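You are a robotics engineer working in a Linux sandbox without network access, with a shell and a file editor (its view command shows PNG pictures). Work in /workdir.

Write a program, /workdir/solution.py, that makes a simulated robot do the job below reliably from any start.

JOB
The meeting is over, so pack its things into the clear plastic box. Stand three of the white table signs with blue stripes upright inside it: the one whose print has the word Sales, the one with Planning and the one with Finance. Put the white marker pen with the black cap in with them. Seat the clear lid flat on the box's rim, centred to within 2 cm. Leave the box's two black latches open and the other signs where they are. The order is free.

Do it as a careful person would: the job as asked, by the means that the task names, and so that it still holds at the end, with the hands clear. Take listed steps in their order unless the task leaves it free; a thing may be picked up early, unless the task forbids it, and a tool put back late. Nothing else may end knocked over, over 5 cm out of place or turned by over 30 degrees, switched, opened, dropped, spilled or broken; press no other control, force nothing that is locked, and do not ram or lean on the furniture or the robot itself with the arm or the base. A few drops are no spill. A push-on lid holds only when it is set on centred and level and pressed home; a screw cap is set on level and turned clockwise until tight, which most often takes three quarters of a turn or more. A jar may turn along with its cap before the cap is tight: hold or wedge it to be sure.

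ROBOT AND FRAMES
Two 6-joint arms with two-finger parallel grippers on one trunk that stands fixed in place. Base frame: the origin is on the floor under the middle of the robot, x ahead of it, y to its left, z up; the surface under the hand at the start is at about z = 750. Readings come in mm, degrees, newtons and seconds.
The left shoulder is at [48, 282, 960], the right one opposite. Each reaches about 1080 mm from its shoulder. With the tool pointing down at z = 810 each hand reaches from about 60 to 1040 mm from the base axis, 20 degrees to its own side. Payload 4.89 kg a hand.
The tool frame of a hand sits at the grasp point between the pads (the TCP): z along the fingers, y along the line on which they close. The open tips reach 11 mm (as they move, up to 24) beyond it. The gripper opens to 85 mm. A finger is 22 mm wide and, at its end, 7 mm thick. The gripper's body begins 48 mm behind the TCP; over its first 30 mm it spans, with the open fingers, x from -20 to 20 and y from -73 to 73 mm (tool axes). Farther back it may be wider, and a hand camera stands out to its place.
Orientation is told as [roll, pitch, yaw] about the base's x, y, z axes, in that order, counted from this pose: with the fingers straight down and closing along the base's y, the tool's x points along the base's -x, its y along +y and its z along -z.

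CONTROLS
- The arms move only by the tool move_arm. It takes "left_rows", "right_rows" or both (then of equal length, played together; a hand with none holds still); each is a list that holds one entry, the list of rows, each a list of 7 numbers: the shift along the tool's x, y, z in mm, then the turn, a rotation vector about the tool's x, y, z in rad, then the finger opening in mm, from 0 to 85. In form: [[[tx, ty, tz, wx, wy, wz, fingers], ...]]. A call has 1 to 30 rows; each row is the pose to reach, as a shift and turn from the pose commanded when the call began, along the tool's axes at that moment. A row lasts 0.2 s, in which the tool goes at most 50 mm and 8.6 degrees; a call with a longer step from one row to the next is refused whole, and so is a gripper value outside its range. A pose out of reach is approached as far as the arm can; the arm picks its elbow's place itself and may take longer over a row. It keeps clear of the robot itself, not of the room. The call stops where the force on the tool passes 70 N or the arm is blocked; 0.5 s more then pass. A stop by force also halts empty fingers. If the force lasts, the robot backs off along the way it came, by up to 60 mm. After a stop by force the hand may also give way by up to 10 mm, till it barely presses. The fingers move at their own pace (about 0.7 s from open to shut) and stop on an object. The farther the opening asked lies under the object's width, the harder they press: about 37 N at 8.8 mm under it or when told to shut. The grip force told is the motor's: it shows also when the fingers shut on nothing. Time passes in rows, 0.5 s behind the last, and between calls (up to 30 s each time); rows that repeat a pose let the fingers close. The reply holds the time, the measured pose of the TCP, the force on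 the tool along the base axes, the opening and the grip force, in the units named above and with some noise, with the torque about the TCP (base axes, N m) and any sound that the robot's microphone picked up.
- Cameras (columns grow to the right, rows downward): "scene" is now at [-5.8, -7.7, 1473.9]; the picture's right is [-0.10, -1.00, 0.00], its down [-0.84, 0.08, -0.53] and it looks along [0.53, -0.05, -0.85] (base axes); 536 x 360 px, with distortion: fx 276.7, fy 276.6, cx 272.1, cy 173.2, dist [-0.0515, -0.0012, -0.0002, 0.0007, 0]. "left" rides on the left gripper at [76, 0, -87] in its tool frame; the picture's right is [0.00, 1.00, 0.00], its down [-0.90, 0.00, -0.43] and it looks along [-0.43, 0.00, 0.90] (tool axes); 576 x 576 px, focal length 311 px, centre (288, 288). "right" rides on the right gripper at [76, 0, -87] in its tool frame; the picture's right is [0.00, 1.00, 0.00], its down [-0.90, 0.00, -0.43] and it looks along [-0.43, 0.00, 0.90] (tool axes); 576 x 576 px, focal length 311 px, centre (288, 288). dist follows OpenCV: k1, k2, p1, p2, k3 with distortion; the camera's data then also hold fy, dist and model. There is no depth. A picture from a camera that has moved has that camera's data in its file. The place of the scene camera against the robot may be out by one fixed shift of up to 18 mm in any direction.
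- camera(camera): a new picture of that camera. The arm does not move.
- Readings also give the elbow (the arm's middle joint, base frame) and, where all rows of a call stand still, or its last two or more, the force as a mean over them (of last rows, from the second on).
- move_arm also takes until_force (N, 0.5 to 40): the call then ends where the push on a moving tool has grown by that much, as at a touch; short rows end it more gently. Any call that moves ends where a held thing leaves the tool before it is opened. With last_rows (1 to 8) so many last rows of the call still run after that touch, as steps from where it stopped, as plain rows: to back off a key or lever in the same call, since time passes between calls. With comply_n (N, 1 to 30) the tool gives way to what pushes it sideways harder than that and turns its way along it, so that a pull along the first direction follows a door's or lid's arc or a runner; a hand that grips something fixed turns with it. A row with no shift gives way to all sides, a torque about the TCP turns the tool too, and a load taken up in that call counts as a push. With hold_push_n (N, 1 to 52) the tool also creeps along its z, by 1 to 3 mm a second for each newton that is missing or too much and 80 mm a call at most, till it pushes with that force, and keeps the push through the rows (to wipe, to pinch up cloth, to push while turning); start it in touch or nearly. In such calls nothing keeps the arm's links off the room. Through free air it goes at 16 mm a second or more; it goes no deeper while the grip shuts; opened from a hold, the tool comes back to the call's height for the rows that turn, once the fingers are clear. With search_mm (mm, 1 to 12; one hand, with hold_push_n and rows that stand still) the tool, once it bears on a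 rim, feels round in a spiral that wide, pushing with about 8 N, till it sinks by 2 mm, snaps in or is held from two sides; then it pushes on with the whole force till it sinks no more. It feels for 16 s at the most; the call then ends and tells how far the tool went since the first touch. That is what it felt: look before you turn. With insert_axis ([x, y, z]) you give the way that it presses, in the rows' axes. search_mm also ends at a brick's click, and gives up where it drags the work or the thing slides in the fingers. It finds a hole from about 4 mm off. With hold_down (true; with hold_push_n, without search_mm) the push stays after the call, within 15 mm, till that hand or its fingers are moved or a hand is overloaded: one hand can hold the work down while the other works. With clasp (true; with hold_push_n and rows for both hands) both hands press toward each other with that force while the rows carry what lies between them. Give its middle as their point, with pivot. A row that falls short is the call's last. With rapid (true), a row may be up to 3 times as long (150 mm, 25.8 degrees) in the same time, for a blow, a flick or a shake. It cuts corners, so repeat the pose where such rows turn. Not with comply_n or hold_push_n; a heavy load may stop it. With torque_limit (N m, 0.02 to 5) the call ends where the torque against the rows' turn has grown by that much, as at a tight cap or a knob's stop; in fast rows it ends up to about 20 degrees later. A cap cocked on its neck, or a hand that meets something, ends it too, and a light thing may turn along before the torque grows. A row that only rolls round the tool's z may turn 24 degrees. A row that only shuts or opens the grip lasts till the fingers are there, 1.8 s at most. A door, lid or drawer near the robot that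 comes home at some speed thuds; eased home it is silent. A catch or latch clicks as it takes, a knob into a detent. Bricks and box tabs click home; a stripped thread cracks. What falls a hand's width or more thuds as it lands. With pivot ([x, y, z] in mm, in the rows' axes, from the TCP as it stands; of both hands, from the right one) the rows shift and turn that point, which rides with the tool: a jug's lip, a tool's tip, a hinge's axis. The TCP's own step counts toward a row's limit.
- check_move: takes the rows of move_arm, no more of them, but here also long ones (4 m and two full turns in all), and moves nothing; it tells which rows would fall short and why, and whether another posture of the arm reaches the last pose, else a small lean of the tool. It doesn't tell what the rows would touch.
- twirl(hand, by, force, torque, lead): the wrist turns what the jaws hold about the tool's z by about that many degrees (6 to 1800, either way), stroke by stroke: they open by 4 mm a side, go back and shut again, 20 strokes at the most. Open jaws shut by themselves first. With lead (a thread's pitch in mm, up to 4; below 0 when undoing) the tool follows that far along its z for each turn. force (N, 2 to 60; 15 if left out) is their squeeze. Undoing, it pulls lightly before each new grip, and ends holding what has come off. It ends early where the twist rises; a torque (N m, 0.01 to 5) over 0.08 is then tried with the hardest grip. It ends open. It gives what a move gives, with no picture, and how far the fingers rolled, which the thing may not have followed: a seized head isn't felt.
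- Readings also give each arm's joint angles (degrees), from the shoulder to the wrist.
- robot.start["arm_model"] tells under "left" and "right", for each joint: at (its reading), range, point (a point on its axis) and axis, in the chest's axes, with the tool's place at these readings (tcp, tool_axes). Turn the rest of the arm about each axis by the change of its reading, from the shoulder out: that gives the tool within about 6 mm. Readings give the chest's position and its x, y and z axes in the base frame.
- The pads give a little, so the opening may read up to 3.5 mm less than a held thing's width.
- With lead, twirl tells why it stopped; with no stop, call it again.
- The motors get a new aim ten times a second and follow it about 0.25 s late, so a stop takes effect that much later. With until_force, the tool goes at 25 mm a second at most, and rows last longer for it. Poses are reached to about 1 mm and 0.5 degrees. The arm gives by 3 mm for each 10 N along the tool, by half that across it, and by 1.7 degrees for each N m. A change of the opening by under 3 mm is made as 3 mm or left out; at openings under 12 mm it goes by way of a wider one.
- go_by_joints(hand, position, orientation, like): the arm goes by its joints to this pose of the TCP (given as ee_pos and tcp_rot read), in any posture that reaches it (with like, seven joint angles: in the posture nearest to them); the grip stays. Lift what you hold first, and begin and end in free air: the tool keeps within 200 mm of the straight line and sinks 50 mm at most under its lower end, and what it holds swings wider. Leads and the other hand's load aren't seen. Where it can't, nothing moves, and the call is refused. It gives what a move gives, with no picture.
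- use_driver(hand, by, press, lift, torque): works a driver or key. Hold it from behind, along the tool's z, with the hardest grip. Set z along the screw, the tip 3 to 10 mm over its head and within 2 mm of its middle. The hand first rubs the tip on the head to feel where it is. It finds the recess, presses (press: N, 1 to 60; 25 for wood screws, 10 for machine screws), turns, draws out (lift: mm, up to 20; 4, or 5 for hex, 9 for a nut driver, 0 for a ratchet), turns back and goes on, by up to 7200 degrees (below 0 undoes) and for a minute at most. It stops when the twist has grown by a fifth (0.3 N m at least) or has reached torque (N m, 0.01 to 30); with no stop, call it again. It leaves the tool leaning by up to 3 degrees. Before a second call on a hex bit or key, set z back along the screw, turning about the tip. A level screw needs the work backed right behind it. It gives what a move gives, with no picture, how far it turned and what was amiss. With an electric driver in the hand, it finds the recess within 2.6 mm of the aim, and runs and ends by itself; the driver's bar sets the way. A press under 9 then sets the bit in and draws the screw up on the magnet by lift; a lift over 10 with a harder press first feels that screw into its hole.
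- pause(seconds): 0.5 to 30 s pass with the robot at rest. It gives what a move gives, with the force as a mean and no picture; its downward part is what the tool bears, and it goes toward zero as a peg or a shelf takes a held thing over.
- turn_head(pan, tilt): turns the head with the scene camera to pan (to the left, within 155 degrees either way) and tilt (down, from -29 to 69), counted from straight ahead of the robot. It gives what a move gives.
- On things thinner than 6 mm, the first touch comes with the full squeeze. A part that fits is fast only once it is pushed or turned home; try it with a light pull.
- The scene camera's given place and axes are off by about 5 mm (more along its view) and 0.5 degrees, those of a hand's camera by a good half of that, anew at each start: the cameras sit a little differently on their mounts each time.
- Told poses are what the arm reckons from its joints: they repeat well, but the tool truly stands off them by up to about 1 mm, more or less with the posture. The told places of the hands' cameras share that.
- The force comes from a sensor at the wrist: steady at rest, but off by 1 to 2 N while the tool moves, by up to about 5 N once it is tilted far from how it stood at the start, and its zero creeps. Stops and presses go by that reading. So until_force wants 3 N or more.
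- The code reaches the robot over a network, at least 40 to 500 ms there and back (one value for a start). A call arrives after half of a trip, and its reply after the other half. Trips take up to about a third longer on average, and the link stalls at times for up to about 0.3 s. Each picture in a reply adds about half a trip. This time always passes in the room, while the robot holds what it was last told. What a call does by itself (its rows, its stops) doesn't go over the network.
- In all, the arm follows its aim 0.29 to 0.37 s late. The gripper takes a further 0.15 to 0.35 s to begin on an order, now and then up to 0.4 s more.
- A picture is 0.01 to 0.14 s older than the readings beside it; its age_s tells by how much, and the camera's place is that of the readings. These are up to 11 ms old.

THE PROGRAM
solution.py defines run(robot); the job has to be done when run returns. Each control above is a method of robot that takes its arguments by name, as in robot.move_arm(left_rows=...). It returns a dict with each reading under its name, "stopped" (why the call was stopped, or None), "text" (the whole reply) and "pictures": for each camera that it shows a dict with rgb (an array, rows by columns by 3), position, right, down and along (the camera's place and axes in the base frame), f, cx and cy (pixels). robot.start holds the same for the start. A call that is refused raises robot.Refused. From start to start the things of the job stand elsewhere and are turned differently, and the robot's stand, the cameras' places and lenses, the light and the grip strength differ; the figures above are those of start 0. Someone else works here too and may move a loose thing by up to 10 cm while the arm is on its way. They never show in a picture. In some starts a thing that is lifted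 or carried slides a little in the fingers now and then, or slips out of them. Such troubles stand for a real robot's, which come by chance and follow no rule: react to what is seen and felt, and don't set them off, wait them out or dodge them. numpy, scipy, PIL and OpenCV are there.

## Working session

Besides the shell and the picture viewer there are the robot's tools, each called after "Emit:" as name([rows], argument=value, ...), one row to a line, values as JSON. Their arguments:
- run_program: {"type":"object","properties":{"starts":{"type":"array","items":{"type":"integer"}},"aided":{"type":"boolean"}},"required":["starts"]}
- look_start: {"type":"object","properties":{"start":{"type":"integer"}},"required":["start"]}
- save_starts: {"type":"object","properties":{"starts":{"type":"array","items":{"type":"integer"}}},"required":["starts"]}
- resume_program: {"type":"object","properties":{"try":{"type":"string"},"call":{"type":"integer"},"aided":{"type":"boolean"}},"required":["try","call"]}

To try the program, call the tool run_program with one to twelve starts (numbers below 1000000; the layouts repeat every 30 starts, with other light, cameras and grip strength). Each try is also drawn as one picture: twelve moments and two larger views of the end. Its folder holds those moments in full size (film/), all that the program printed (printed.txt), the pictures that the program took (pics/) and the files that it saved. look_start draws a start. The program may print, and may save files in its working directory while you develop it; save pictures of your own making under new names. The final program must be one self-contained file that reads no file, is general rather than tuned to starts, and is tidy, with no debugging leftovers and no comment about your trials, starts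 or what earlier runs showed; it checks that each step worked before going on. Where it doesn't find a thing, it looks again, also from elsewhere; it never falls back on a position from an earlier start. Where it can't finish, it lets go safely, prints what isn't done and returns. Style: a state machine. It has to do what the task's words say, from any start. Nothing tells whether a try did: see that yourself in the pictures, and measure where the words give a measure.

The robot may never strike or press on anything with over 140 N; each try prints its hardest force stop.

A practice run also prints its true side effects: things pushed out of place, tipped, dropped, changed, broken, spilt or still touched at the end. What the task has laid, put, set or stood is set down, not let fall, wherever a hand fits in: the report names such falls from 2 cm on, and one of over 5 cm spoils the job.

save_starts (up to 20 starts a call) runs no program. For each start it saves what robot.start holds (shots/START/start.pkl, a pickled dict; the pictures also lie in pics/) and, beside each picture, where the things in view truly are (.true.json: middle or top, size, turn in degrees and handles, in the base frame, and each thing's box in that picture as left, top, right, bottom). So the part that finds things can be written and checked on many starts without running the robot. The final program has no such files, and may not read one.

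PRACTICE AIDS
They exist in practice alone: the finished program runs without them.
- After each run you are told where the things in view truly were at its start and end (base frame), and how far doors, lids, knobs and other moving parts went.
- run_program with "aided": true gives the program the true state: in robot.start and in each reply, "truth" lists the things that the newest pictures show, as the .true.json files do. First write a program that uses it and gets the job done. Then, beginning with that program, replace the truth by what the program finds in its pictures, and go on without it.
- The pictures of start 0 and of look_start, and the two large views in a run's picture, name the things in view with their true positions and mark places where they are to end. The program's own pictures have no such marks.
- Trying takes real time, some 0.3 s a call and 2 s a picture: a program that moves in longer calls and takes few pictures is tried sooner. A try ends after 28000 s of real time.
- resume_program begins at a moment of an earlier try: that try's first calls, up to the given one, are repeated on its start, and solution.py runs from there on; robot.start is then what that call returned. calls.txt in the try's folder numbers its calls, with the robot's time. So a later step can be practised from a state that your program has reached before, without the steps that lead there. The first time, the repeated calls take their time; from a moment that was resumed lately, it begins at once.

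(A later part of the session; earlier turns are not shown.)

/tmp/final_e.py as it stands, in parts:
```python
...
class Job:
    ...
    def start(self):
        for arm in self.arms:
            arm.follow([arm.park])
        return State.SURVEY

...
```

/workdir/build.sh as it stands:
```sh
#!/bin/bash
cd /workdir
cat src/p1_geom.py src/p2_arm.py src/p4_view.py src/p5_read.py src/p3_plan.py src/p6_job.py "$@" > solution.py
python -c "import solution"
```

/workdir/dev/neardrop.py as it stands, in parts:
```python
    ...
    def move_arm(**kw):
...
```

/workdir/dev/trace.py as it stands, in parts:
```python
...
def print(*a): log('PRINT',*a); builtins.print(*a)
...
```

Emit:
run_program(starts=[175,176,178,179,180,181,183,184,185,186,187,201])

```text
start 175: the program ran to its end; ended at 587 s after 289 calls; force stops 0; side effects: none; picture: runs/071_start175/film.png
truly, at the start (base frame, mm): table sign middle [783.0, -327.0, 804.0], turned 115.0 degrees; storage box top [569.0, 121.0, 754.0], turned -89.0 degrees; table sign middle [432.0, -697.0, 804.0], turned 38.0 degrees; table sign middle [316.0, 254.0, 804.0], turned 43.0 degrees; marker pen middle [508.0, 430.0, 759.0], turned -90.0 degrees; clear box lid middle [430.0, -412.0, 758.0], turned 8.0 degrees; rim of the clear storage box top [569.0, 121.0, 881.0], turned -89.0 degrees; left latch of the clear box middle [567.0, 329.0, 860.0], turned to 158.0 degrees (shut 0.0, open 158.0); clear storage box middle [569.0, 121.0, 822.0], turned -89.0 degrees; right latch of the clear box middle [571.0, -87.0, 860.0], turned to 158.0 degrees (shut 0.0, open 158.0); earbud case lid middle [795.0, -562.0, 937.0], turned to -0.0 degrees (shut 0.0, open 100.0); power bank middle [846.0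, -491.0, 917.0], turned -133.0 degrees; earbud case middle [795.0, -562.0, 916.0], turned -70.0 degrees; canister flap middle [906.0, -541.0, 1032.0], turned to -0.0 degrees (shut 0.0, open 130.0); yellow canister lid middle [905.0, -542.0, 1020.0], turned -123.0 degrees
truly, at the end (base frame, mm): table sign middle [563.0, 89.0, 808.0], turned 91.0 degrees; storage box top [562.0, 124.0, 754.0], turned -90.0 degrees; table sign middle [627.0, 89.0, 808.0], turned 90.0 degrees; table sign middle [498.0, 87.0, 808.0], turned 90.0 degrees; marker pen middle [570.0, 230.0, 764.0], turned 90.0 degrees; clear box lid middle [563.0, 123.0, 889.0], turned 91.0 degrees; rim of the clear storage box top [562.0, 124.0, 881.0], turned -90.0 degrees; left latch of the clear box middle [560.0, 332.0, 860.0], turned to 158.0 degrees (shut 0.0, open 158.0); table sign middle [650.0, 600.0, 804.0], turned -76.0 degrees; earbud case lid middle [795.0, -562.0, 937.0], turned to -0.0 degrees (shut 0.0, open 100.0)
truly, parts that move: left latch of the clear box turns from 0 (shut) to 158 (open) degrees: 158 at the start, 158 to 158 on the way, 158 at the end; right latch of the clear box turns from 0 (shut) to 158 (open) degrees: 158 at the start, 158 to 158 on the way, 158 at the end; earbud case lid turns from 0 (shut) to 100 (open) degrees: -0 at the start, -0 to -0 on the way, -0 at the end; canister flap turns from 0 (shut) to 130 (open) degrees: -0 at the start, -0 to -0 on the way, -0 at the end; right cable flap turns from 0 (shut) to 100 (open) degrees: -0 at the start, -0 to -0 on the way, -0 at the end; right pedestal top drawer slides from 0 (shut) to 360 (open) mm: 0 at the start, 0 to 0 on the way, 0 at the end
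Setback in CARRY: the pen slipped out of the fingers
Setback in TAKE: the pen slipped out of the fingers
All is packed and the lid is seated.

start 176: the program ran to its end; ended at 601 s after 318 calls; force stops 0; side effects: none; picture: runs/071_start176/film.png
truly, at the start (base frame, mm): table sign middle [717.0, -138.0, 804.0], turned 98.0 degrees; storage box top [533.0, 225.0, 754.0], turned -102.0 degrees; table sign middle [427.0, -573.0, 804.0], turned 157.0 degrees; table sign middle [262.0, 272.0, 804.0], turned -115.0 degrees; marker pen middle [458.0, 530.0, 759.0], turned -90.0 degrees; clear box lid middle [436.0, -294.0, 758.0], turned 8.0 degrees; rim of the clear storage box top [533.0, 225.0, 881.0], turned -102.0 degrees; left latch of the clear box middle [576.0, 428.0, 860.0], turned to 158.0 degrees (shut 0.0, open 158.0); power bank middle [796.0, -391.0, 917.0], turned -133.0 degrees; earbud case lid middle [745.0, -462.0, 937.0], turned to -0.0 degrees (shut 0.0, open 100.0); clear storage box middle [533.0, 225.0, 822.0], turned -102.0 degrees; earbud case middle [745.0, -462.0, 916.0], turned -70.0 degrees; canister flap middle [856.0, -441.0, 1032.0], turned to -0.0 degrees (shut 0.0, open 130.0); yellow canister lid middle [855.0, -442.0, 1020.0], turned -123.0 degrees; bead charm middle [793.0, -459.0, 913.0], turned -98.0 degrees; wipes canister middle [855.0, -442.0, 963.0], turned -123.0 degrees
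truly, at the end (base frame, mm): table sign middle [534.0, 261.0, 808.0], turned 77.0 degrees; table sign middle [471.0, 274.0, 808.0], turned -103.0 degrees; table sign middle [598.0, 247.0, 808.0], turned -103.0 degrees; marker pen middle [494.0, 123.0, 764.0], turned -102.0 degrees; clear box lid middle [528.0, 228.0, 889.0], turned 78.0 degrees; rim of the clear storage box top [526.0, 226.0, 881.0], turned -102.0 degrees; left latch of the clear box middle [571.0, 430.0, 860.0], turned to 158.0 degrees (shut 0.0, open 158.0); earbud case lid middle [745.0, -462.0, 937.0], turned to -0.0 degrees (shut 0.0, open 100.0); earbud case middle [745.0, -462.0, 916.0], turned -70.0 degrees; table sign middle [600.0, 700.0, 804.0], turned -76.0 degrees
truly, parts that move: left latch of the clear box turns from 0 (shut) to 158 (open) degrees: 158 at the start, 158 to 158 on the way, 158 at the end; earbud case lid turns from 0 (shut) to 100 (open) degrees: -0 at the start, -0 to -0 on the way, -0 at the end; canister flap turns from 0 (shut) to 130 (open) degrees: -0 at the start, -0 to -0 on the way, -0 at the end; right latch of the clear box turns from 0 (shut) to 158 (open) degrees: 158 at the start, 158 to 158 on the way, 158 at the end; right cable flap turns from 0 (shut) to 100 (open) degrees: -0 at the start, -0 to -0 on the way, -0 at the end; right pedestal top drawer slides from 0 (shut) to 360 (open) mm: 0 at the start, 0 to 0 on the way, 0 at the end; power bank button slides from 0 (shut) to 1 (open) mm: -0 at the start, -0 to -0 on the way, -0 at the end
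Setback in TAKE: the lid slipped out of the fingers
Setback in TAKE: the lid slipped out of the fingers
Setback in TAKE: the lid slipped out of the fingers
All is packed and the lid is seated.

start 178: the program ran to its end; ended at 445 s after 217 calls; force stops 0; side effects: none; picture: runs/071_start178/film.png
truly, at the start (base frame, mm): table sign middle [761.0, -330.0, 804.0], turned -67.0 degrees; storage box top [561.0, 164.0, 754.0], turned -91.0 degrees; table sign middle [501.0, -680.0, 804.0], turned 149.0 degrees; table sign middle [306.0, 223.0, 804.0], turned 92.0 degrees; marker pen middle [508.0, 430.0, 759.0], turned -90.0 degrees; clear box lid middle [462.0, -322.0, 758.0], turned 8.0 degrees; rim of the clear storage box top [561.0, 164.0, 881.0], turned -91.0 degrees; left latch of the clear box middle [563.0, 372.0, 860.0], turned to 158.0 degrees (shut 0.0, open 158.0); clear storage box middle [561.0, 164.0, 822.0], turned -91.0 degrees; right latch of the clear box middle [559.0, -44.0, 860.0], turned to 158.0 degrees (shut 0.0, open 158.0); black marker pen cap middle [561.0, 430.0, 760.0], turned -90.0 degrees
truly, at the end (base frame, mm): table sign middle [556.0, 130.0, 808.0], turned -91.0 degrees; storage box top [555.0, 165.0, 754.0], turned -91.0 degrees; table sign middle [619.0, 127.0, 808.0], turned -90.0 degrees; table sign middle [492.0, 130.0, 808.0], turned 89.0 degrees; marker pen middle [567.0, 274.0, 764.0], turned 89.0 degrees; clear box lid middle [557.0, 165.0, 889.0], turned 89.0 degrees; rim of the clear storage box top [555.0, 165.0, 881.0], turned -91.0 degrees; left latch of the clear box middle [557.0, 373.0, 860.0], turned to 158.0 degrees (shut 0.0, open 158.0); table sign middle [650.0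, 600.0, 804.0], turned -76.0 degrees
truly, parts that move: left latch of the clear box turns from 0 (shut) to 158 (open) degrees: 158 at the start, 158 to 158 on the way, 158 at the end; right latch of the clear box turns from 0 (shut) to 158 (open) degrees: 158 at the start, 158 to 158 on the way, 158 at the end; earbud case lid turns from 0 (shut) to 100 (open) degrees: -0 at the start, -0 to -0 on the way, -0 at the end; canister flap turns from 0 (shut) to 130 (open) degrees: -0 at the start, -0 to -0 on the way, -0 at the end; right cable flap turns from 0 (shut) to 100 (open) degrees: -0 at the start, -0 to -0 on the way, -0 at the end; right pedestal top drawer slides from 0 (shut) to 360 (open) mm: 0 at the start, 0 to 0 on the way, 0 at the end
All is packed and the lid is seated.

start 179: the program ran to its end; ended at 498 s after 255 calls; force stops 0; side effects: none; picture: runs/071_start179/film.png
truly, at the start (base frame, mm): table sign middle [811.0, -280.0, 804.0], turned -67.0 degrees; storage box top [619.0, 171.0, 754.0], turned -89.0 degrees; table sign middle [507.0, -608.0, 804.0], turned -54.0 degrees; table sign middle [359.0, 183.0, 804.0], turned 60.0 degrees; marker pen middle [558.0, 480.0, 759.0], turned -90.0 degrees; clear box lid middle [498.0, -316.0, 758.0], turned 8.0 degrees; rim of the clear storage box top [619.0, 171.0, 881.0], turned -89.0 degrees; clear storage box middle [619.0, 171.0, 822.0], turned -89.0 degrees; right latch of the clear box middle [621.0, -37.0, 860.0], turned to 158.0 degrees (shut 0.0, open 158.0); left latch of the clear box middle [617.0, 379.0, 860.0], turned to 158.0 degrees (shut 0.0, open 158.0)
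truly, at the end (base frame, mm): table sign middle [612.0, 205.0, 808.0], turned 90.0 degrees; storage box top [611.0, 172.0, 754.0], turned -90.0 degrees; table sign middle [548.0, 208.0, 808.0], turned -89.0 degrees; table sign middle [674.0, 207.0, 808.0], turned 90.0 degrees; marker pen middle [603.0, 79.0, 764.0], turned -89.0 degrees; clear box lid middle [613.0, 172.0, 889.0], turned 90.0 degrees; rim of the clear storage box top [611.0, 172.0, 881.0], turned -90.0 degrees; left latch of the clear box middle [609.0, 380.0, 860.0], turned to 158.0 degrees (shut 0.0, open 158.0)
truly, parts that move: right latch of the clear box turns from 0 (shut) to 158 (open) degrees: 158 at the start, 158 to 158 on the way, 158 at the end; left latch of the clear box turns from 0 (shut) to 158 (open) degrees: 158 at the start, 158 to 158 on the way, 158 at the end; earbud case lid turns from 0 (shut) to 100 (open) degrees: -0 at the start, -0 to -0 on the way, -0 at the end; canister flap turns from 0 (shut) to 130 (open) degrees: -0 at the start, -0 to -0 on the way, -0 at the end; right cable flap turns from 0 (shut) to 100 (open) degrees: -0 at the start, -0 to -0 on the way, -0 at the end; drawer key turns from 0 (shut) to 90 (open) degrees: 90 at the start, 90 to 90 on the way, 90 at the end; right pedestal top drawer slides from 0 (shut) to 360 (open) mm: 0 at the start, 0 to 0 on the way, 0 at the end
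Setback in CARRY: the lid slipped out of the fingers
All is packed and the lid is seated.

start 180: the program ran to its end; ended at 482 s after 218 calls; force stops 0; side effects: none; picture: runs/071_start180/film.png
truly, at the start (base frame, mm): table sign middle [823.0, -175.0, 804.0], turned 85.0 degrees; storage box top [665.0, 264.0, 754.0], turned -93.0 degrees; table sign middle [562.0, -517.0, 804.0], turned 40.0 degrees; table sign middle [386.0, 32.0, 804.0], turned 167.0 degrees; marker pen middle [558.0, 530.0, 759.0], turned -90.0 degrees; clear box lid middle [530.0, -210.0, 758.0], turned 8.0 degrees; rim of the clear storage box top [665.0, 264.0, 881.0], turned -93.0 degrees; right latch of the clear box middle [653.0, 56.0, 860.0], turned to 158.0 degrees (shut 0.0, open 158.0); clear storage box middle [665.0, 264.0, 822.0], turned -93.0 degrees
truly, at the end (base frame, mm): table sign middle [596.0, 301.0, 808.0], turned 87.0 degrees; storage box top [658.0, 264.0, 754.0], turned -93.0 degrees; table sign middle [723.0, 278.0, 808.0], turned 87.0 degrees; table sign middle [660.0, 299.0, 808.0], turned -93.0 degrees; marker pen middle [642.0, 149.0, 764.0], turned 87.0 degrees; clear box lid middle [660.0, 264.0, 889.0], turned 86.0 degrees; rim of the clear storage box top [658.0, 264.0, 881.0], turned -93.0 degrees; left latch of the clear box middle [670.0, 472.0, 860.0], turned to 158.0 degrees (shut 0.0, open 158.0)
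truly, parts that move: right latch of the clear box turns from 0 (shut) to 158 (open) degrees: 158 at the start, 158 to 158 on the way, 158 at the end; left latch of the clear box turns from 0 (shut) to 158 (open) degrees: 158 at the start, 158 to 158 on the way, 158 at the end; earbud case lid turns from 0 (shut) to 100 (open) degrees: -0 at the start, -0 to -0 on the way, -0 at the end; canister flap turns from 0 (shut) to 130 (open) degrees: -0 at the start, -0 to -0 on the way, -0 at the end; right cable flap turns from 0 (shut) to 100 (open) degrees: -0 at the start, -0 to -0 on the way, -0 at the end; drawer key turns from 0 (shut) to 90 (open) degrees: 90 at the start, 90 to 90 on the way, 90 at the end; right pedestal top drawer slides from 0 (shut) to 360 (open) mm: 0 at the start, 0 to 0 on the way, 0 at the end
All is packed and the lid is seated.

start 181: the program ran to its end; ended at 528 s after 246 calls; force stops 0; side effects: none; picture: runs/071_start181/film.png
truly, at the start (base frame, mm): table sign middle [799.0, -302.0, 804.0], turned -78.0 degrees; storage box top [607.0, 217.0, 754.0], turned 78.0 degrees; table sign middle [446.0, -672.0, 804.0], turned 142.0 degrees; table sign middle [303.0, 143.0, 804.0], turned 118.0 degrees; marker pen middle [508.0, 480.0, 759.0], turned -90.0 degrees; clear box lid middle [522.0, -382.0, 758.0], turned 8.0 degrees; rim of the clear storage box top [607.0, 217.0, 881.0], turned 78.0 degrees; clear storage box middle [607.0, 217.0, 822.0], turned 78.0 degrees; left latch of the clear box middle [565.0, 13.0, 860.0], turned to 158.0 degrees (shut 0.0, open 158.0); right latch of the clear box middle [649.0, 421.0, 860.0], turned to 158.0 degrees (shut 0.0, open 158.0); black marker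 pen cap middle [561.0, 480.0, 760.0], turned -90.0 degrees
truly, at the end (base frame, mm): table sign middle [608.0, 252.0, 808.0], turned 78.0 degrees; storage box top [600.0, 218.0, 754.0], turned 78.0 degrees; table sign middle [545.0, 268.0, 808.0], turned 78.0 degrees; table sign middle [670.0, 239.0, 808.0], turned 78.0 degrees; marker pen middle [585.0, 94.0, 764.0], turned 78.0 degrees; clear box lid middle [600.0, 217.0, 889.0], turned 78.0 degrees; rim of the clear storage box top [600.0, 218.0, 881.0], turned 78.0 degrees; right latch of the clear box middle [643.0, 422.0, 860.0], turned to 158.0 degrees (shut 0.0, open 158.0); table sign middle [650.0, 650.0, 804.0], turned -76.0 degrees
truly, parts that move: left latch of the clear box turns from 0 (shut) to 158 (open) degrees: 158 at the start, 158 to 158 on the way, 158 at the end; right latch of the clear box turns from 0 (shut) to 158 (open) degrees: 158 at the start, 158 to 158 on the way, 158 at the end; earbud case lid turns from 0 (shut) to 100 (open) degrees: -0 at the start, -0 to -0 on the way, -0 at the end; canister flap turns from 0 (shut) to 130 (open) degrees: -0 at the start, -0 to -0 on the way, -0 at the end; right cable flap turns from 0 (shut) to 100 (open) degrees: -0 at the start, -0 to -0 on the way, -0 at the end; drawer key turns from 0 (shut) to 90 (open) degrees: 90 at the start, 90 to 90 on the way, 90 at the end; right pedestal top drawer slides from 0 (shut) to 360 (open) mm: 0 at the start, 0 to 0 on the way, 0 at the end
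Setback in TAKE: the pen slipped out of the fingers
All is packed and the lid is seated.

start 183: the program ran to its end; ended at 459 s after 219 calls; force stops 0; side effects: none; picture: runs/071_start183/film.png
truly, at the start (base frame, mm): table sign middle [734.0, -251.0, 804.0], turned -78.0 degrees; storage box top [594.0, 249.0, 754.0], turned -87.0 degrees; table sign middle [441.0, -571.0, 804.0], turned -26.0 degrees; table sign middle [307.0, 420.0, 804.0], turned -94.0 degrees; marker pen middle [458.0, 530.0, 759.0], turned -90.0 degrees; clear box lid middle [413.0, -182.0, 758.0], turned 8.0 degrees; rim of the clear storage box top [594.0, 249.0, 881.0], turned -87.0 degrees; right latch of the clear box middle [605.0, 41.0, 860.0], turned to 158.0 degrees (shut 0.0, open 158.0); left latch of the clear box middle [583.0, 457.0, 860.0], turned to 158.0 degrees (shut 0.0, open 158.0); power bank middle [796.0, -391.0, 917.0], turned -133.0 degrees; clear storage box middle [594.0, 249.0, 822.0], turned -87.0 degrees; earbud case lid middle [746.0, -461.0, 937.0], turned to -0.0 degrees (shut 0.0, open 100.0); earbud case middle [746.0, -461.0, 916.0], turned -70.0 degrees; canister flap middle [856.0, -441.0, 1032.0], turned to -0.0 degrees (shut 0.0, open 130.0); yellow canister lid middle [855.0, -442.0, 1020.0], turned -123.0 degrees
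truly, at the end (base frame, mm): table sign middle [584.0, 279.0, 808.0], turned 92.0 degrees; storage box top [586.0, 247.0, 754.0], turned -87.0 degrees; table sign middle [520.0, 275.0, 808.0], turned 93.0 degrees; table sign middle [649.0, 285.0, 808.0], turned -87.0 degrees; marker pen middle [581.0, 137.0, 764.0], turned -87.0 degrees; clear box lid middle [588.0, 247.0, 889.0], turned 93.0 degrees; rim of the clear storage box top [586.0, 247.0, 881.0], turned -87.0 degrees; left latch of the clear box middle [576.0, 455.0, 860.0], turned to 158.0 degrees (shut 0.0, open 158.0); earbud case lid middle [746.0, -461.0, 937.0], turned to -0.0 degrees (shut 0.0, open 100.0); earbud case middle [746.0, -461.0, 916.0], turned -70.0 degrees; table sign middle [600.0, 700.0, 804.0], turned -76.0 degrees
truly, parts that move: right latch of the clear box turns from 0 (shut) to 158 (open) degrees: 158 at the start, 158 to 158 on the way, 158 at the end; left latch of the clear box turns from 0 (shut) to 158 (open) degrees: 158 at the start, 158 to 158 on the way, 158 at the end; earbud case lid turns from 0 (shut) to 100 (open) degrees: -0 at the start, -0 to -0 on the way, -0 at the end; canister flap turns from 0 (shut) to 130 (open) degrees: -0 at the start, -0 to -0 on the way, -0 at the end; right cable flap turns from 0 (shut) to 100 (open) degrees: -0 at the start, -0 to -0 on the way, -0 at the end; right pedestal top drawer slides from 0 (shut) to 360 (open) mm: 0 at the start, 0 to 0 on the way, 0 at the end
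All is packed and the lid is seated.

start 184: the program ran to its end; ended at 584 s after 248 calls; force stops 0; side effects: none; picture: runs/071_start184/film.png
truly, at the start (base frame, mm): table sign middle [689.0, -299.0, 804.0], turned -97.0 degrees; storage box top [537.0, 161.0, 754.0], turned 109.0 degrees; table sign middle [482.0, -612.0, 804.0], turned -136.0 degrees; table sign middle [261.0, 202.0, 804.0], turned 77.0 degrees; marker pen middle [458.0, 430.0, 759.0], turned -90.0 degrees; clear box lid middle [402.0, -275.0, 758.0], turned 8.0 degrees; rim of the clear storage box top [537.0, 161.0, 881.0], turned 109.0 degrees; right latch of the clear box middle [470.0, 358.0, 860.0], turned to 158.0 degrees (shut 0.0, open 158.0); power bank middle [796.0, -491.0, 917.0], turned -133.0 degrees; earbud case lid middle [745.0, -562.0, 937.0], turned to -0.0 degrees (shut 0.0, open 100.0); canister flap middle [856.0, -541.0, 1032.0], turned to -0.0 degrees (shut 0.0, open 130.0); yellow canister lid middle [855.0, -542.0, 1020.0], turned -123.0 degrees; earbud case middle [745.0, -562.0, 916.0], turned -70.0 degrees; clear storage box middle [537.0, 161.0, 822.0], turned 109.0 degrees; bead charm middle [793.0, -559.0, 913.0], turned -98.0 degrees; wipes canister middle [855.0, -542.0, 963.0], turned -123.0 degrees
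truly, at the end (base frame, mm): table sign middle [537.0, 197.0, 808.0], turned -71.0 degrees; storage box top [546.0, 164.0, 754.0], turned 108.0 degrees; table sign middle [476.0, 176.0, 808.0], turned -72.0 degrees; table sign middle [595.0, 218.0, 808.0], turned 108.0 degrees; marker pen middle [571.0, 58.0, 764.0], turned -72.0 degrees; clear box lid middle [544.0, 164.0, 889.0], turned 108.0 degrees; rim of the clear storage box top [546.0, 164.0, 881.0], turned 108.0 degrees; right latch of the clear box middle [481.0, 361.0, 860.0], turned to 158.0 degrees (shut 0.0, open 158.0); earbud case lid middle [745.0, -562.0, 937.0], turned to -0.0 degrees (shut 0.0, open 100.0); table sign middle [600.0, 600.0, 804.0], turned -76.0 degrees; earbud case middle [745.0, -562.0, 916.0], turned -70.0 degrees
truly, parts that move: right latch of the clear box turns from 0 (shut) to 158 (open) degrees: 158 at the start, 158 to 158 on the way, 158 at the end; earbud case lid turns from 0 (shut) to 100 (open) degrees: -0 at the start, -0 to -0 on the way, -0 at the end; canister flap turns from 0 (shut) to 130 (open) degrees: -0 at the start, -0 to -0 on the way, -0 at the end; left latch of the clear box turns from 0 (shut) to 158 (open) degrees: 158 at the start, 158 to 158 on the way, 158 at the end; right cable flap turns from 0 (shut) to 100 (open) degrees: -0 at the start, -0 to -0 on the way, -0 at the end
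Setback in CARRY: the lid slipped out of the fingers
All is packed and the lid is seated.

start 185: the program ran to its end; ended at 613 s after 296 calls; force stops 0; side effects: none; picture: runs/071_start185/film.png
truly, at the start (base frame, mm): table sign middle [689.0, -400.0, 804.0], turned -88.0 degrees; storage box top [519.0, 171.0, 754.0], turned -89.0 degrees; table sign middle [522.0, -560.0, 804.0], turned 161.0 degrees; table sign middle [260.0, 169.0, 804.0], turned -71.0 degrees; marker pen middle [458.0, 480.0, 759.0], turned -90.0 degrees; clear box lid middle [415.0, -245.0, 758.0], turned 8.0 degrees; rim of the clear storage box top [519.0, 171.0, 881.0], turned -89.0 degrees; canister flap middle [856.0, -491.0, 1032.0], turned to -0.0 degrees (shut 0.0, open 130.0); earbud case lid middle [745.0, -512.0, 937.0], turned to -0.0 degrees (shut 0.0, open 100.0); power bank middle [796.0, -441.0, 917.0], turned -133.0 degrees; yellow canister lid middle [855.0, -492.0, 1020.0], turned -123.0 degrees; left latch of the clear box middle [517.0, 379.0, 860.0], turned to 158.0 degrees (shut 0.0, open 158.0); earbud case middle [745.0, -512.0, 916.0], turned -70.0 degrees; clear storage box middle [519.0, 171.0, 822.0], turned -89.0 degrees; bead charm middle [793.0, -509.0, 913.0], turned -98.0 degrees; wipes canister middle [855.0, -492.0, 963.0], turned -123.0 degrees
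truly, at the end (base frame, mm): table sign middle [510.0, 207.0, 808.0], turned -90.0 degrees; storage box top [510.0, 173.0, 754.0], turned -90.0 degrees; table sign middle [575.0, 207.0, 808.0], turned -90.0 degrees; table sign middle [446.0, 206.0, 808.0], turned -90.0 degrees; marker pen middle [502.0, 62.0, 764.0], turned -90.0 degrees; clear box lid middle [513.0, 173.0, 889.0], turned 90.0 degrees; rim of the clear storage box top [510.0, 173.0, 881.0], turned -90.0 degrees; left latch of the clear box middle [510.0, 381.0, 860.0], turned to 158.0 degrees (shut 0.0, open 158.0); earbud case lid middle [745.0, -512.0, 937.0], turned to -0.0 degrees (shut 0.0, open 100.0); earbud case middle [745.0, -512.0, 916.0], turned -70.0 degrees; table sign middle [600.0, 650.0, 804.0], turned -76.0 degrees
truly, parts that move: canister flap turns from 0 (shut) to 130 (open) degrees: -0 at the start, -0 to -0 on the way, -0 at the end; earbud case lid turns from 0 (shut) to 100 (open) degrees: -0 at the start, -0 to -0 on the way, -0 at the end; left latch of the clear box turns from 0 (shut) to 158 (open) degrees: 158 at the start, 158 to 158 on the way, 158 at the end; right latch of the clear box turns from 0 (shut) to 158 (open) degrees: 158 at the start, 158 to 158 on the way, 158 at the end; right cable flap turns from 0 (shut) to 100 (open) degrees: -0 at the start, -0 to -0 on the way, -0 at the end; right pedestal top drawer slides from 0 (shut) to 360 (open) mm: 0 at the start, 0 to 0 on the way, 0 at the end
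Setback in TAKE: the Planning slipped out of the fingers
Setback in CARRY: the lid slipped out of the fingers
All is packed and the lid is seated.

start 186: the program ran to its end; ended at 575 s after 245 calls; force stops 0; side effects: none; picture: runs/071_start186/film.png
truly, at the start (base frame, mm): table sign middle [776.0, -338.0, 804.0], turned -108.0 degrees; storage box top [628.0, 130.0, 754.0], turned -96.0 degrees; table sign middle [330.0, -632.0, 804.0], turned 142.0 degrees; table sign middle [335.0, 204.0, 804.0], turned 170.0 degrees; marker pen middle [508.0, 430.0, 759.0], turned -90.0 degrees; clear box lid middle [480.0, -310.0, 758.0], turned 8.0 degrees; rim of the clear storage box top [628.0, 130.0, 881.0], turned -96.0 degrees; right latch of the clear box middle [606.0, -77.0, 860.0], turned to 158.0 degrees (shut 0.0, open 158.0); clear storage box middle [628.0, 130.0, 822.0], turned -96.0 degrees
truly, at the end (base frame, mm): table sign middle [625.0, 165.0, 808.0], turned -96.0 degrees; storage box top [621.0, 131.0, 754.0], turned -96.0 degrees; table sign middle [689.0, 143.0, 808.0], turned 84.0 degrees; table sign middle [562.0, 173.0, 808.0], turned 83.0 degrees; marker pen middle [602.0, 39.0, 764.0], turned -96.0 degrees; clear box lid middle [623.0, 133.0, 889.0], turned 84.0 degrees; rim of the clear storage box top [621.0, 131.0, 881.0], turned -96.0 degrees; left latch of the clear box middle [644.0, 338.0, 860.0], turned to 158.0 degrees (shut 0.0, open 158.0); table sign middle [650.0, 600.0, 804.0], turned -76.0 degrees; earbud case lid middle [795.0, -562.0, 937.0], turned to -0.0 degrees (shut 0.0, open 100.0)
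truly, parts that move: right latch of the clear box turns from 0 (shut) to 158 (open) degrees: 158 at the start, 158 to 158 on the way, 158 at the end; left latch of the clear box turns from 0 (shut) to 158 (open) degrees: 158 at the start, 158 to 158 on the way, 158 at the end; earbud case lid turns from 0 (shut) to 100 (open) degrees: -0 at the start, -0 to -0 on the way, -0 at the end; canister flap turns from 0 (shut) to 130 (open) degrees: -0 at the start, -0 to -0 on the way, -0 at the end; right cable flap turns from 0 (shut) to 100 (open) degrees: -0 at the start, -0 to -0 on the way, -0 at the end; right pedestal top drawer slides from 0 (shut) to 360 (open) mm: 0 at the start, 0 to 0 on the way, 0 at the end; drawer key turns from 0 (shut) to 90 (open) degrees: 90 at the start, 90 to 90 on the way, 90 at the end
Setback in TAKE: the Planning slipped out of the fingers
All is packed and the lid is seated.

start 187: the program ran to its end; ended at 677 s after 335 calls; force stops 0; side effects: none; picture: runs/071_start187/film.png
truly, at the start (base frame, mm): table sign middle [818.0, -140.0, 804.0], turned 96.0 degrees; storage box top [619.0, 121.0, 754.0], turned -89.0 degrees; table sign middle [605.0, -711.0, 804.0], turned 67.0 degrees; table sign middle [401.0, 1.0, 804.0], turned -107.0 degrees; marker pen middle [558.0, 430.0, 759.0], turned -90.0 degrees; clear box lid middle [480.0, -295.0, 758.0], turned 8.0 degrees; rim of the clear storage box top [619.0, 121.0, 881.0], turned -89.0 degrees; left latch of the clear box middle [617.0, 329.0, 860.0], turned to 158.0 degrees (shut 0.0, open 158.0); clear storage box middle [619.0, 121.0, 822.0], turned -89.0 degrees; right latch of the clear box middle [621.0, -87.0, 860.0], turned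 to 158.0 degrees (shut 0.0, open 158.0); black marker pen cap middle [611.0, 430.0, 760.0], turned -90.0 degrees
truly, at the end (base frame, mm): table sign middle [677.0, 88.0, 808.0], turned 90.0 degrees; storage box top [613.0, 123.0, 754.0], turned -90.0 degrees; table sign middle [614.0, 88.0, 808.0], turned 90.0 degrees; table sign middle [549.0, 88.0, 808.0], turned -90.0 degrees; marker pen middle [602.0, 236.0, 764.0], turned -90.0 degrees; clear box lid middle [613.0, 123.0, 889.0], turned 90.0 degrees; rim of the clear storage box top [613.0, 123.0, 881.0], turned -90.0 degrees; left latch of the clear box middle [612.0, 331.0, 860.0], turned to 158.0 degrees (shut 0.0, open 158.0)
truly, parts that move: left latch of the clear box turns from 0 (shut) to 158 (open) degrees: 158 at the start, 158 to 158 on the way, 158 at the end; right latch of the clear box turns from 0 (shut) to 158 (open) degrees: 158 at the start, 158 to 158 on the way, 158 at the end; earbud case lid turns from 0 (shut) to 100 (open) degrees: -0 at the start, -0 to -0 on the way, -0 at the end; canister flap turns from 0 (shut) to 130 (open) degrees: -0 at the start, -0 to -0 on the way, -0 at the end; right cable flap turns from 0 (shut) to 100 (open) degrees: -0 at the start, -0 to -0 on the way, -0 at the end; right pedestal top drawer slides from 0 (shut) to 360 (open) mm: 0 at the start, 0 to 0 on the way, 0 at the end; drawer key turns from 0 (shut) to 90 (open) degrees: 90 at the start, 90 to 90 on the way, 90 at the end
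Setback in TAKE: the Sales slipped out of the fingers
Setback in TAKE: the Sales slipped out of the fingers
Setback in CARRY: the lid slipped out of the fingers
All is packed and the lid is seated.

start 201: the program ran to its end; ended at 461 s after 220 calls; force stops 0; side effects: none; picture: runs/071_start201/film.png
truly, at the start (base frame, mm): table sign middle [806.0, -266.0, 804.0], turned 89.0 degrees; storage box top [549.0, 214.0, 754.0], turned -91.0 degrees; table sign middle [581.0, -584.0, 804.0], turned -124.0 degrees; table sign middle [334.0, 64.0, 804.0], turned 77.0 degrees; marker pen middle [508.0, 480.0, 759.0], turned -90.0 degrees; clear box lid middle [453.0, -279.0, 758.0], turned 8.0 degrees; rim of the clear storage box top [549.0, 214.0, 881.0], turned -91.0 degrees; clear storage box middle [549.0, 214.0, 822.0], turned -91.0 degrees; left latch of the clear box middle [553.0, 422.0, 860.0], turned to 158.0 degrees (shut 0.0, open 158.0); right latch of the clear box middle [545.0, 6.0, 860.0], turned to 158.0 degrees (shut 0.0, open 158.0)
truly, at the end (base frame, mm): table sign middle [541.0, 250.0, 808.0], turned 89.0 degrees; storage box top [540.0, 215.0, 754.0], turned -91.0 degrees; table sign middle [477.0, 253.0, 808.0], turned -92.0 degrees; table sign middle [606.0, 248.0, 808.0], turned 89.0 degrees; marker pen middle [528.0, 124.0, 764.0], turned -91.0 degrees; clear box lid middle [542.0, 216.0, 889.0], turned 89.0 degrees; rim of the clear storage box top [540.0, 215.0, 881.0], turned -91.0 degrees; left latch of the clear box middle [545.0, 423.0, 860.0], turned to 158.0 degrees (shut 0.0, open 158.0); table sign middle [650.0, 650.0, 804.0], turned -76.0 degrees
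truly, parts that move: left latch of the clear box turns from 0 (shut) to 158 (open) degrees: 158 at the start, 158 to 158 on the way, 158 at the end; right latch of the clear box turns from 0 (shut) to 158 (open) degrees: 158 at the start, 158 to 158 on the way, 158 at the end; earbud case lid turns from 0 (shut) to 100 (open) degrees: -0 at the start, -0 to -0 on the way, -0 at the end; canister flap turns from 0 (shut) to 130 (open) degrees: -0 at the start, -0 to -0 on the way, -0 at the end; right cable flap turns from 0 (shut) to 100 (open) degrees: -0 at the start, -0 to -0 on the way, -0 at the end; right pedestal top drawer slides from 0 (shut) to 360 (open) mm: 0 at the start, 0 to 0 on the way, 0 at the end; drawer key turns from 0 (shut) to 90 (open) degrees: 90 at the start, 90 to 90 on the way, 90 at the end
All is packed and the lid is seated.
```

View /workdir/runs/071_start176/film.png

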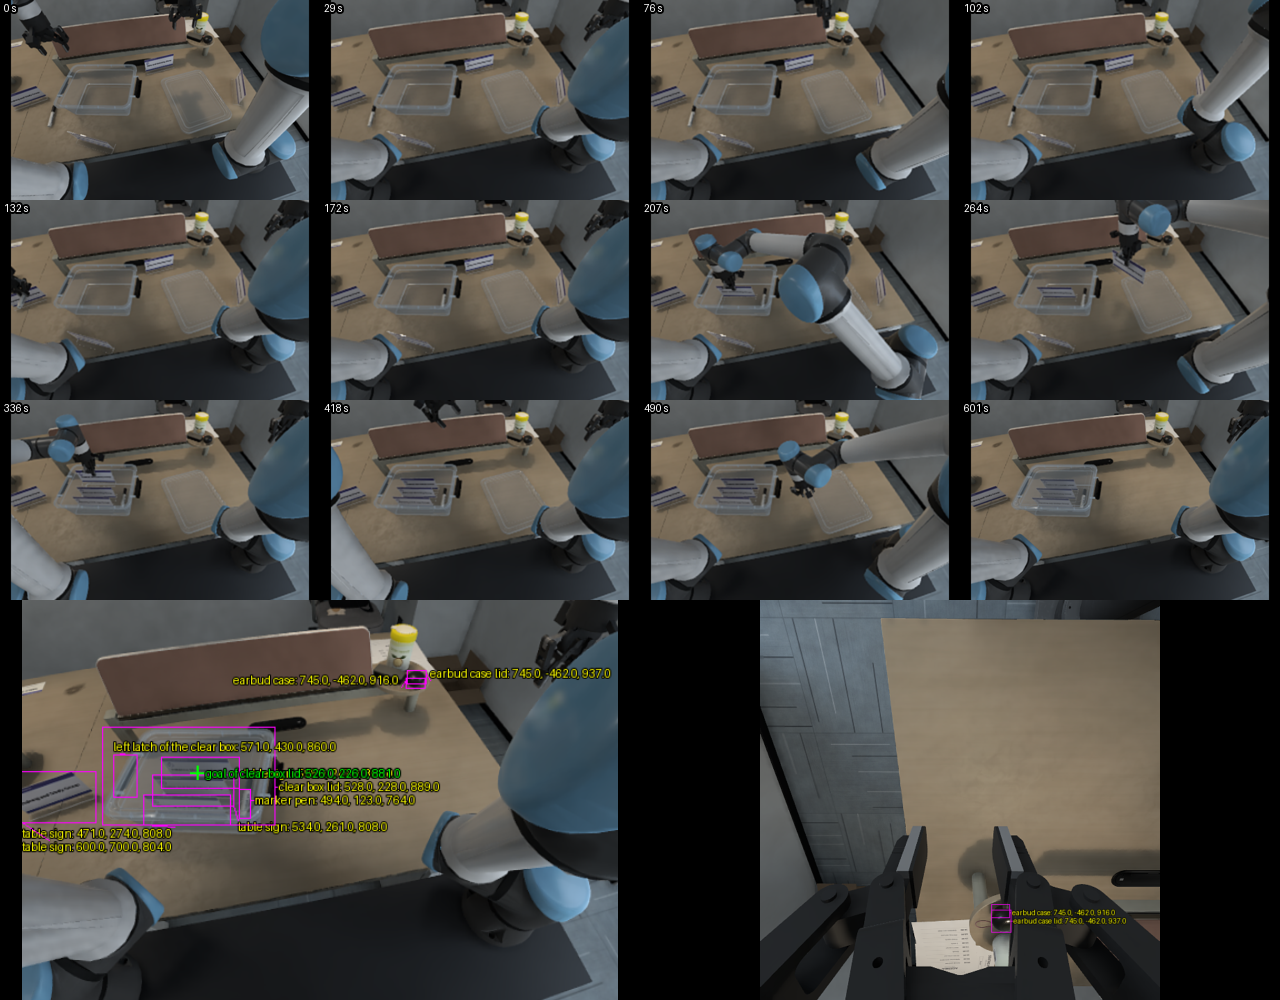

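```bash
cd /workdir && grep -c . runs/071_start176/calls.txt && awk '$1>=180 && $1<=300' runs/071_start176/calls.txt | awk '{printf "%s:%s:%s ", $1,$2,substr($4,1,3)}'; echo; grep -l "slipped" runs/0[56]*/printed.txt | wc -l; ls -d runs/0[56]*/ | wc -l; for r in 062 063 064 065 066 071; do echo $r $(grep -l slipped runs/${r}_*/printed.txt 2>/dev/null | wc -l) of $(ls -d runs/${r}_* | wc -l); done
```

```text
318
180:365.0:che 181:367.8:mov 182:367.9:cam 183:368.6:che 184:371.1:mov 185:371.2:cam 186:372.8:mov 187:372.9:che 188:378.9:mov 189:381.7:mov 190:384.1:mov 191:386.7:mov 192:388.8:pau 193:388.9:che 194:390.2:mov 195:390.8:che 196:393.7:mov 197:393.8:cam 198:394.3:che 199:398.1:mov 200:398.1:cam 201:398.6:che 202:401.0:mov 203:401.2:cam 204:401.8:che 205:405.8:mov 206:405.9:che 207:410.0:mov 208:410.1:cam 209:417.6:che 210:420.3:mov 211:420.4:cam 212:421.1:che 213:424.0:mov 214:424.1:che 215:426.9:mov 216:426.9:cam 217:427.9:che 218:430.4:mov 219:430.5:cam 220:431.9:mov 221:432.0:che 222:438.0:mov 223:440.8:mov 224:442.8:mov 225:444.7:mov 226:446.8:pau 227:446.9:che 228:449.2:mov 229:449.7:che 230:452.6:mov 231:452.7:cam 232:453.2:che 233:457.0:mov 234:457.1:cam 235:457.6:che 236:459.9:mov 237:460.0:cam 238:460.4:che 239:464.4:mov 240:464.5:che 241:468.6:mov 242:468.7:cam 243:476.8:che 244:479.5:mov 245:479.6:cam 246:480.4:che 247:483.3:mov 248:483.4:che 249:486.2:mov 250:486.3:cam 251:487.2:che 252:489.8:mov 253:489.9:cam 254:491.3:mov 255:491.4:che 256:497.3:mov 257:500.2:mov 258:501.9:mov 259:504.6:mov 260:506.7:pau 261:506.8:che 262:508.1:mov 263:508.6:che 264:511.6:mov 265:511.7:cam 266:512.0:che 267:515.8:mov 268:515.9:cam 269:516.3:che 270:518.8:mov 271:518.8:cam 272:519.4:che 273:523.4:mov 274:523.6:che 275:527.7:mov 276:527.8:cam 277:532.8:che 278:535.6:mov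 279:535.6:cam 280:536.5:che 281:539.5:mov 282:539.6:che 283:542.3:mov 284:542.4:cam 285:543.4:che 286:545.9:mov 287:546.0:cam 288:547.4:mov 289:547.5:che 290:553.5:mov 291:556.3:mov 292:558.0:mov 293:561.2:mov 294:561.3:che 295:566.4:mov 296:566.5:che 297:566.5:cam 298:568.9:mov 299:571.4:mov 300:572.6:mov 
17
69
062 0 of 1
063 1 of 2
064 0 of 2
065 1 of 2
066 1 of 12
071 8 of 12
```

```bash
cd /workdir && cat > solution.py <<'EOF'
import numpy as np
from scipy.spatial.transform import Rotation
def show(r):
    print({k[6:]:r[k] for k in ('right_ee_pos','right_gripper_width','right_ft_force','right_gripper_force') if k in r},r.get('stopped'),[(t['centre'],t['tilt']) for t in r.get('truth',[]) if t['name']=='clear box lid'])
def run(robot):
    show(robot.start)
    R=Rotation.from_euler('xyz',robot.start['right_tcp_rot'],degrees=True).as_matrix()@np.diag([-1.,1,-1])
    up=R.T@[0,0,1.]
    zs=[5,15,30,50,70,90,110,130,150,170,180,185]
    show(robot.move_arm(right_rows=[[[*(up*z),0,0,0,0] for z in zs]]))
    show(robot.camera(camera='right'))
    for k in range(2):
        show(robot.move_arm(right_rows=[[[*(up*z),0,0,0,0] for z in (-20,-40,-60,-40,-20,0,20,0)]]))
    show(robot.camera(camera='right'))
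EOF
```

```text
(no output)
```

Emit:
resume_program(try="071_start176", call=190, aided=true)

```text
start 176: the program ran to its end; ended at 392 s after 5 calls; force stops 0; side effects: storage box lid was dropped, not set down; picture: runs/072_start176/film.png
truly, at the start (base frame, mm): table sign middle [717.0, -138.0, 804.0], turned 98.0 degrees; storage box top [533.0, 225.0, 754.0], turned -102.0 degrees; table sign middle [427.0, -573.0, 804.0], turned 157.0 degrees; table sign middle [262.0, 272.0, 804.0], turned -115.0 degrees; marker pen middle [458.0, 530.0, 759.0], turned -90.0 degrees; clear box lid middle [436.0, -294.0, 758.0], turned 8.0 degrees; rim of the clear storage box top [533.0, 225.0, 881.0], turned -102.0 degrees; left latch of the clear box middle [576.0, 428.0, 860.0], turned to 158.0 degrees (shut 0.0, open 158.0); power bank middle [796.0, -391.0, 917.0], turned -133.0 degrees; earbud case lid middle [745.0, -462.0, 937.0], turned to -0.0 degrees (shut 0.0, open 100.0); clear storage box middle [533.0, 225.0, 822.0], turned -102.0 degrees; earbud case middle [745.0, -462.0, 916.0], turned -70.0 degrees; canister flap middle [856.0, -441.0, 1032.0], turned to -0.0 degrees (shut 0.0, open 130.0); yellow canister lid middle [855.0, -442.0, 1020.0], turned -123.0 degrees; bead charm middle [793.0, -459.0, 913.0], turned -98.0 degrees; wipes canister middle [855.0, -442.0, 963.0], turned -123.0 degrees
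truly, at the end (base frame, mm): table sign middle [541.0, 260.0, 808.0], turned 78.0 degrees; storage box top [533.0, 225.0, 754.0], turned -102.0 degrees; table sign middle [477.0, 272.0, 808.0], turned -102.0 degrees; table sign middle [604.0, 246.0, 808.0], turned -102.0 degrees; marker pen middle [501.0, 119.0, 764.0], turned -102.0 degrees; clear box lid middle [437.0, -288.0, 758.0], turned 9.0 degrees; rim of the clear storage box top [533.0, 225.0, 881.0], turned -102.0 degrees; right latch of the clear box middle [490.0, 21.0, 860.0], turned to 158.0 degrees (shut 0.0, open 158.0); black marker pen cap middle [553.0, 109.0, 764.0], turned -102.0 degrees; left latch of the clear box middle [576.0, 428.0, 860.0], turned to 158.0 degrees (shut 0.0, open 158.0); clear storage box middle [533.0, 225.0, 822.0], turned -102.0 degrees; table sign middle [600.0, 700.0, 804.0], turned -76.0 degrees
truly, parts that move: left latch of the clear box turns from 0 (shut) to 158 (open) degrees: 158 at the start, 158 to 158 on the way, 158 at the end; earbud case lid turns from 0 (shut) to 100 (open) degrees: -0 at the start, -0 to -0 on the way, -0 at the end; canister flap turns from 0 (shut) to 130 (open) degrees: -0 at the start, -0 to -0 on the way, -0 at the end; right latch of the clear box turns from 0 (shut) to 158 (open) degrees: 158 at the start, 158 to 158 on the way, 158 at the end; right cable flap turns from 0 (shut) to 100 (open) degrees: -0 at the start, -0 to -0 on the way, -0 at the end; right pedestal top drawer slides from 0 (shut) to 360 (open) mm: 0 at the start, 0 to 0 on the way, 0 at the end
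{'ee_pos': [416.0, -153.3, 778.6], 'gripper_width': 29.3, 'ft_force': [-0.8, -0.1, 0.3], 'gripper_force': 44.0} None [([436.0, -296.0, 758.0], 0)]
{'ee_pos': [415.2, -153.4, 948.4], 'gripper_width': 0.0, 'ft_force': [-0.6, -0.4, -0.5], 'gripper_force': 35.4} stopped in row 11 (right hand): the held thing left the tool; the commanded pose is now the measured one [([437.0, -288.0, 758.0], 0)]
{} None [([437.0, -288.0, 758.0], 0)]
{'ee_pos': [415.1, -153.3, 948.5], 'gripper_width': 0.0, 'ft_force': [-0.3, -1.2, -0.1], 'gripper_force': 35.3} None [([437.0, -288.0, 758.0], 0)]
{'ee_pos': [415.1, -153.3, 948.9], 'gripper_width': 0.0, 'ft_force': [-0.4, -1.1, -0.4], 'gripper_force': 35.3} None [([437.0, -288.0, 758.0], 0)]
{} None [([437.0, -288.0, 758.0], 0)]
```

```bash
cd /workdir && cat > solution.py <<'EOF'
import numpy as np
from scipy.spatial.transform import Rotation
def show(r):
    print([r[k] for k in ('right_ee_pos','right_gripper_width','right_ft_force','right_torque','right_gripper_force') if k in r],(r.get('stopped') or '')[:50],[(t['centre'],t['tilt']) for t in r.get('truth',[]) if t['name']=='clear box lid'])
def run(robot):
    show(robot.start)
    robot.camera(camera='right')
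    R=Rotation.from_euler('xyz',robot.start['right_tcp_rot'],degrees=True).as_matrix()@np.diag([-1.,1,-1])
    up=R.T@[0,0,1.]
    for k in range(9):
        r=robot.move_arm(right_rows=[[[*(up*z),0,0,0,0] for z in (5,15,20)]]); show(r)
        if k in (1,3): robot.camera(camera='right')
        if r['right_gripper_width']<5: break
EOF
```

```text
(no output)
```

Emit:
resume_program(try="071_start176", call=190, aided=true)

```text
start 176: the program ran to its end; ended at 397 s after 12 calls; force stops 0; side effects: storage box lid is still touched; picture: runs/073_start176/film.png
truly, at the start (base frame, mm): table sign middle [717.0, -138.0, 804.0], turned 98.0 degrees; storage box top [533.0, 225.0, 754.0], turned -102.0 degrees; table sign middle [427.0, -573.0, 804.0], turned 157.0 degrees; table sign middle [262.0, 272.0, 804.0], turned -115.0 degrees; marker pen middle [458.0, 530.0, 759.0], turned -90.0 degrees; clear box lid middle [436.0, -294.0, 758.0], turned 8.0 degrees; rim of the clear storage box top [533.0, 225.0, 881.0], turned -102.0 degrees; left latch of the clear box middle [576.0, 428.0, 860.0], turned to 158.0 degrees (shut 0.0, open 158.0); power bank middle [796.0, -391.0, 917.0], turned -133.0 degrees; earbud case lid middle [745.0, -462.0, 937.0], turned to -0.0 degrees (shut 0.0, open 100.0); clear storage box middle [533.0, 225.0, 822.0], turned -102.0 degrees; earbud case middle [745.0, -462.0, 916.0], turned -70.0 degrees; canister flap middle [856.0, -441.0, 1032.0], turned to -0.0 degrees (shut 0.0, open 130.0); yellow canister lid middle [855.0, -442.0, 1020.0], turned -123.0 degrees; bead charm middle [793.0, -459.0, 913.0], turned -98.0 degrees; wipes canister middle [855.0, -442.0, 963.0], turned -123.0 degrees
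truly, at the end (base frame, mm): table sign middle [541.0, 260.0, 808.0], turned 78.0 degrees; storage box top [533.0, 225.0, 754.0], turned -102.0 degrees; table sign middle [477.0, 272.0, 808.0], turned -102.0 degrees; table sign middle [604.0, 246.0, 808.0], turned -102.0 degrees; marker pen middle [501.0, 119.0, 764.0], turned -102.0 degrees; clear box lid middle [436.0, -297.0, 935.0], turned 8.0 degrees; rim of the clear storage box top [533.0, 225.0, 881.0], turned -102.0 degrees; right latch of the clear box middle [490.0, 21.0, 860.0], turned to 158.0 degrees (shut 0.0, open 158.0); black marker pen cap middle [553.0, 109.0, 764.0], turned -102.0 degrees; left latch of the clear box middle [576.0, 428.0, 860.0], turned to 158.0 degrees (shut 0.0, open 158.0); clear storage box middle [533.0, 225.0, 822.0], turned -102.0 degrees; table sign middle [600.0, 700.0, 804.0], turned -76.0 degrees
truly, parts that move: left latch of the clear box turns from 0 (shut) to 158 (open) degrees: 158 at the start, 158 to 158 on the way, 158 at the end; earbud case lid turns from 0 (shut) to 100 (open) degrees: -0 at the start, -0 to -0 on the way, -0 at the end; canister flap turns from 0 (shut) to 130 (open) degrees: -0 at the start, -0 to -0 on the way, -0 at the end; right latch of the clear box turns from 0 (shut) to 158 (open) degrees: 158 at the start, 158 to 158 on the way, 158 at the end; right cable flap turns from 0 (shut) to 100 (open) degrees: -0 at the start, -0 to -0 on the way, -0 at the end
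[[416.0, -153.3, 778.6], 29.3, [-0.8, -0.1, 0.3], [0.03, -0.11, 0.04], 44.0]  [([436.0, -296.0, 758.0], 0)]
[[415.9, -153.0, 798.7], 29.3, [-0.3, -0.9, -2.7], [0.32, -0.05, 0.02], 43.9]  [([436.0, -296.0, 777.0], 0)]
[[416.0, -153.1, 817.9], 29.3, [-0.2, -0.2, -2.3], [0.25, -0.01, 0.01], 43.7]  [([436.0, -296.0, 797.0], 0)]
[[415.7, -153.5, 838.5], 29.3, [-0.6, -1.4, -2.6], [0.41, -0.04, 0.03], 44.0]  [([436.0, -296.0, 817.0], 0)]
[[415.6, -153.4, 858.3], 29.3, [-1.0, -0.4, -2.4], [0.28, -0.11, 0.04], 44.0]  [([436.0, -296.0, 837.0], 0)]
[[415.9, -153.2, 877.8], 29.3, [-0.5, -0.7, -2.3], [0.32, -0.04, 0.04], 43.8]  [([436.0, -296.0, 857.0], 0)]
[[415.5, -153.2, 898.7], 29.3, [-0.4, -0.6, -3.1], [0.27, -0.05, 0.04], 44.2]  [([436.0, -296.0, 877.0], 0)]
[[415.3, -153.1, 918.5], 27.5, [-0.4, -0.8, -2.6], [0.31, -0.03, 0.02], 43.8]  [([436.0, -297.0, 896.0], 1)]
[[416.1, -153.2, 938.1], 27.5, [-0.6, -0.2, -2.7], [0.21, -0.07, 0.03], 44.4]  [([437.0, -297.0, 915.0], 1)]
[[415.6, -153.0, 958.1], 27.5, [-0.4, -0.4, -2.3], [0.29, -0.04, 0.04], 43.2]  [([436.0, -297.0, 935.0], 1)]
```

```bash
cd /workdir && ./build.sh && md5sum solution.py /tmp/final_e.py
```

```text
04696a1e4dcec72ea4e33d218ef95699  solution.py
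04696a1e4dcec72ea4e33d218ef95699  /tmp/final_e.py
```

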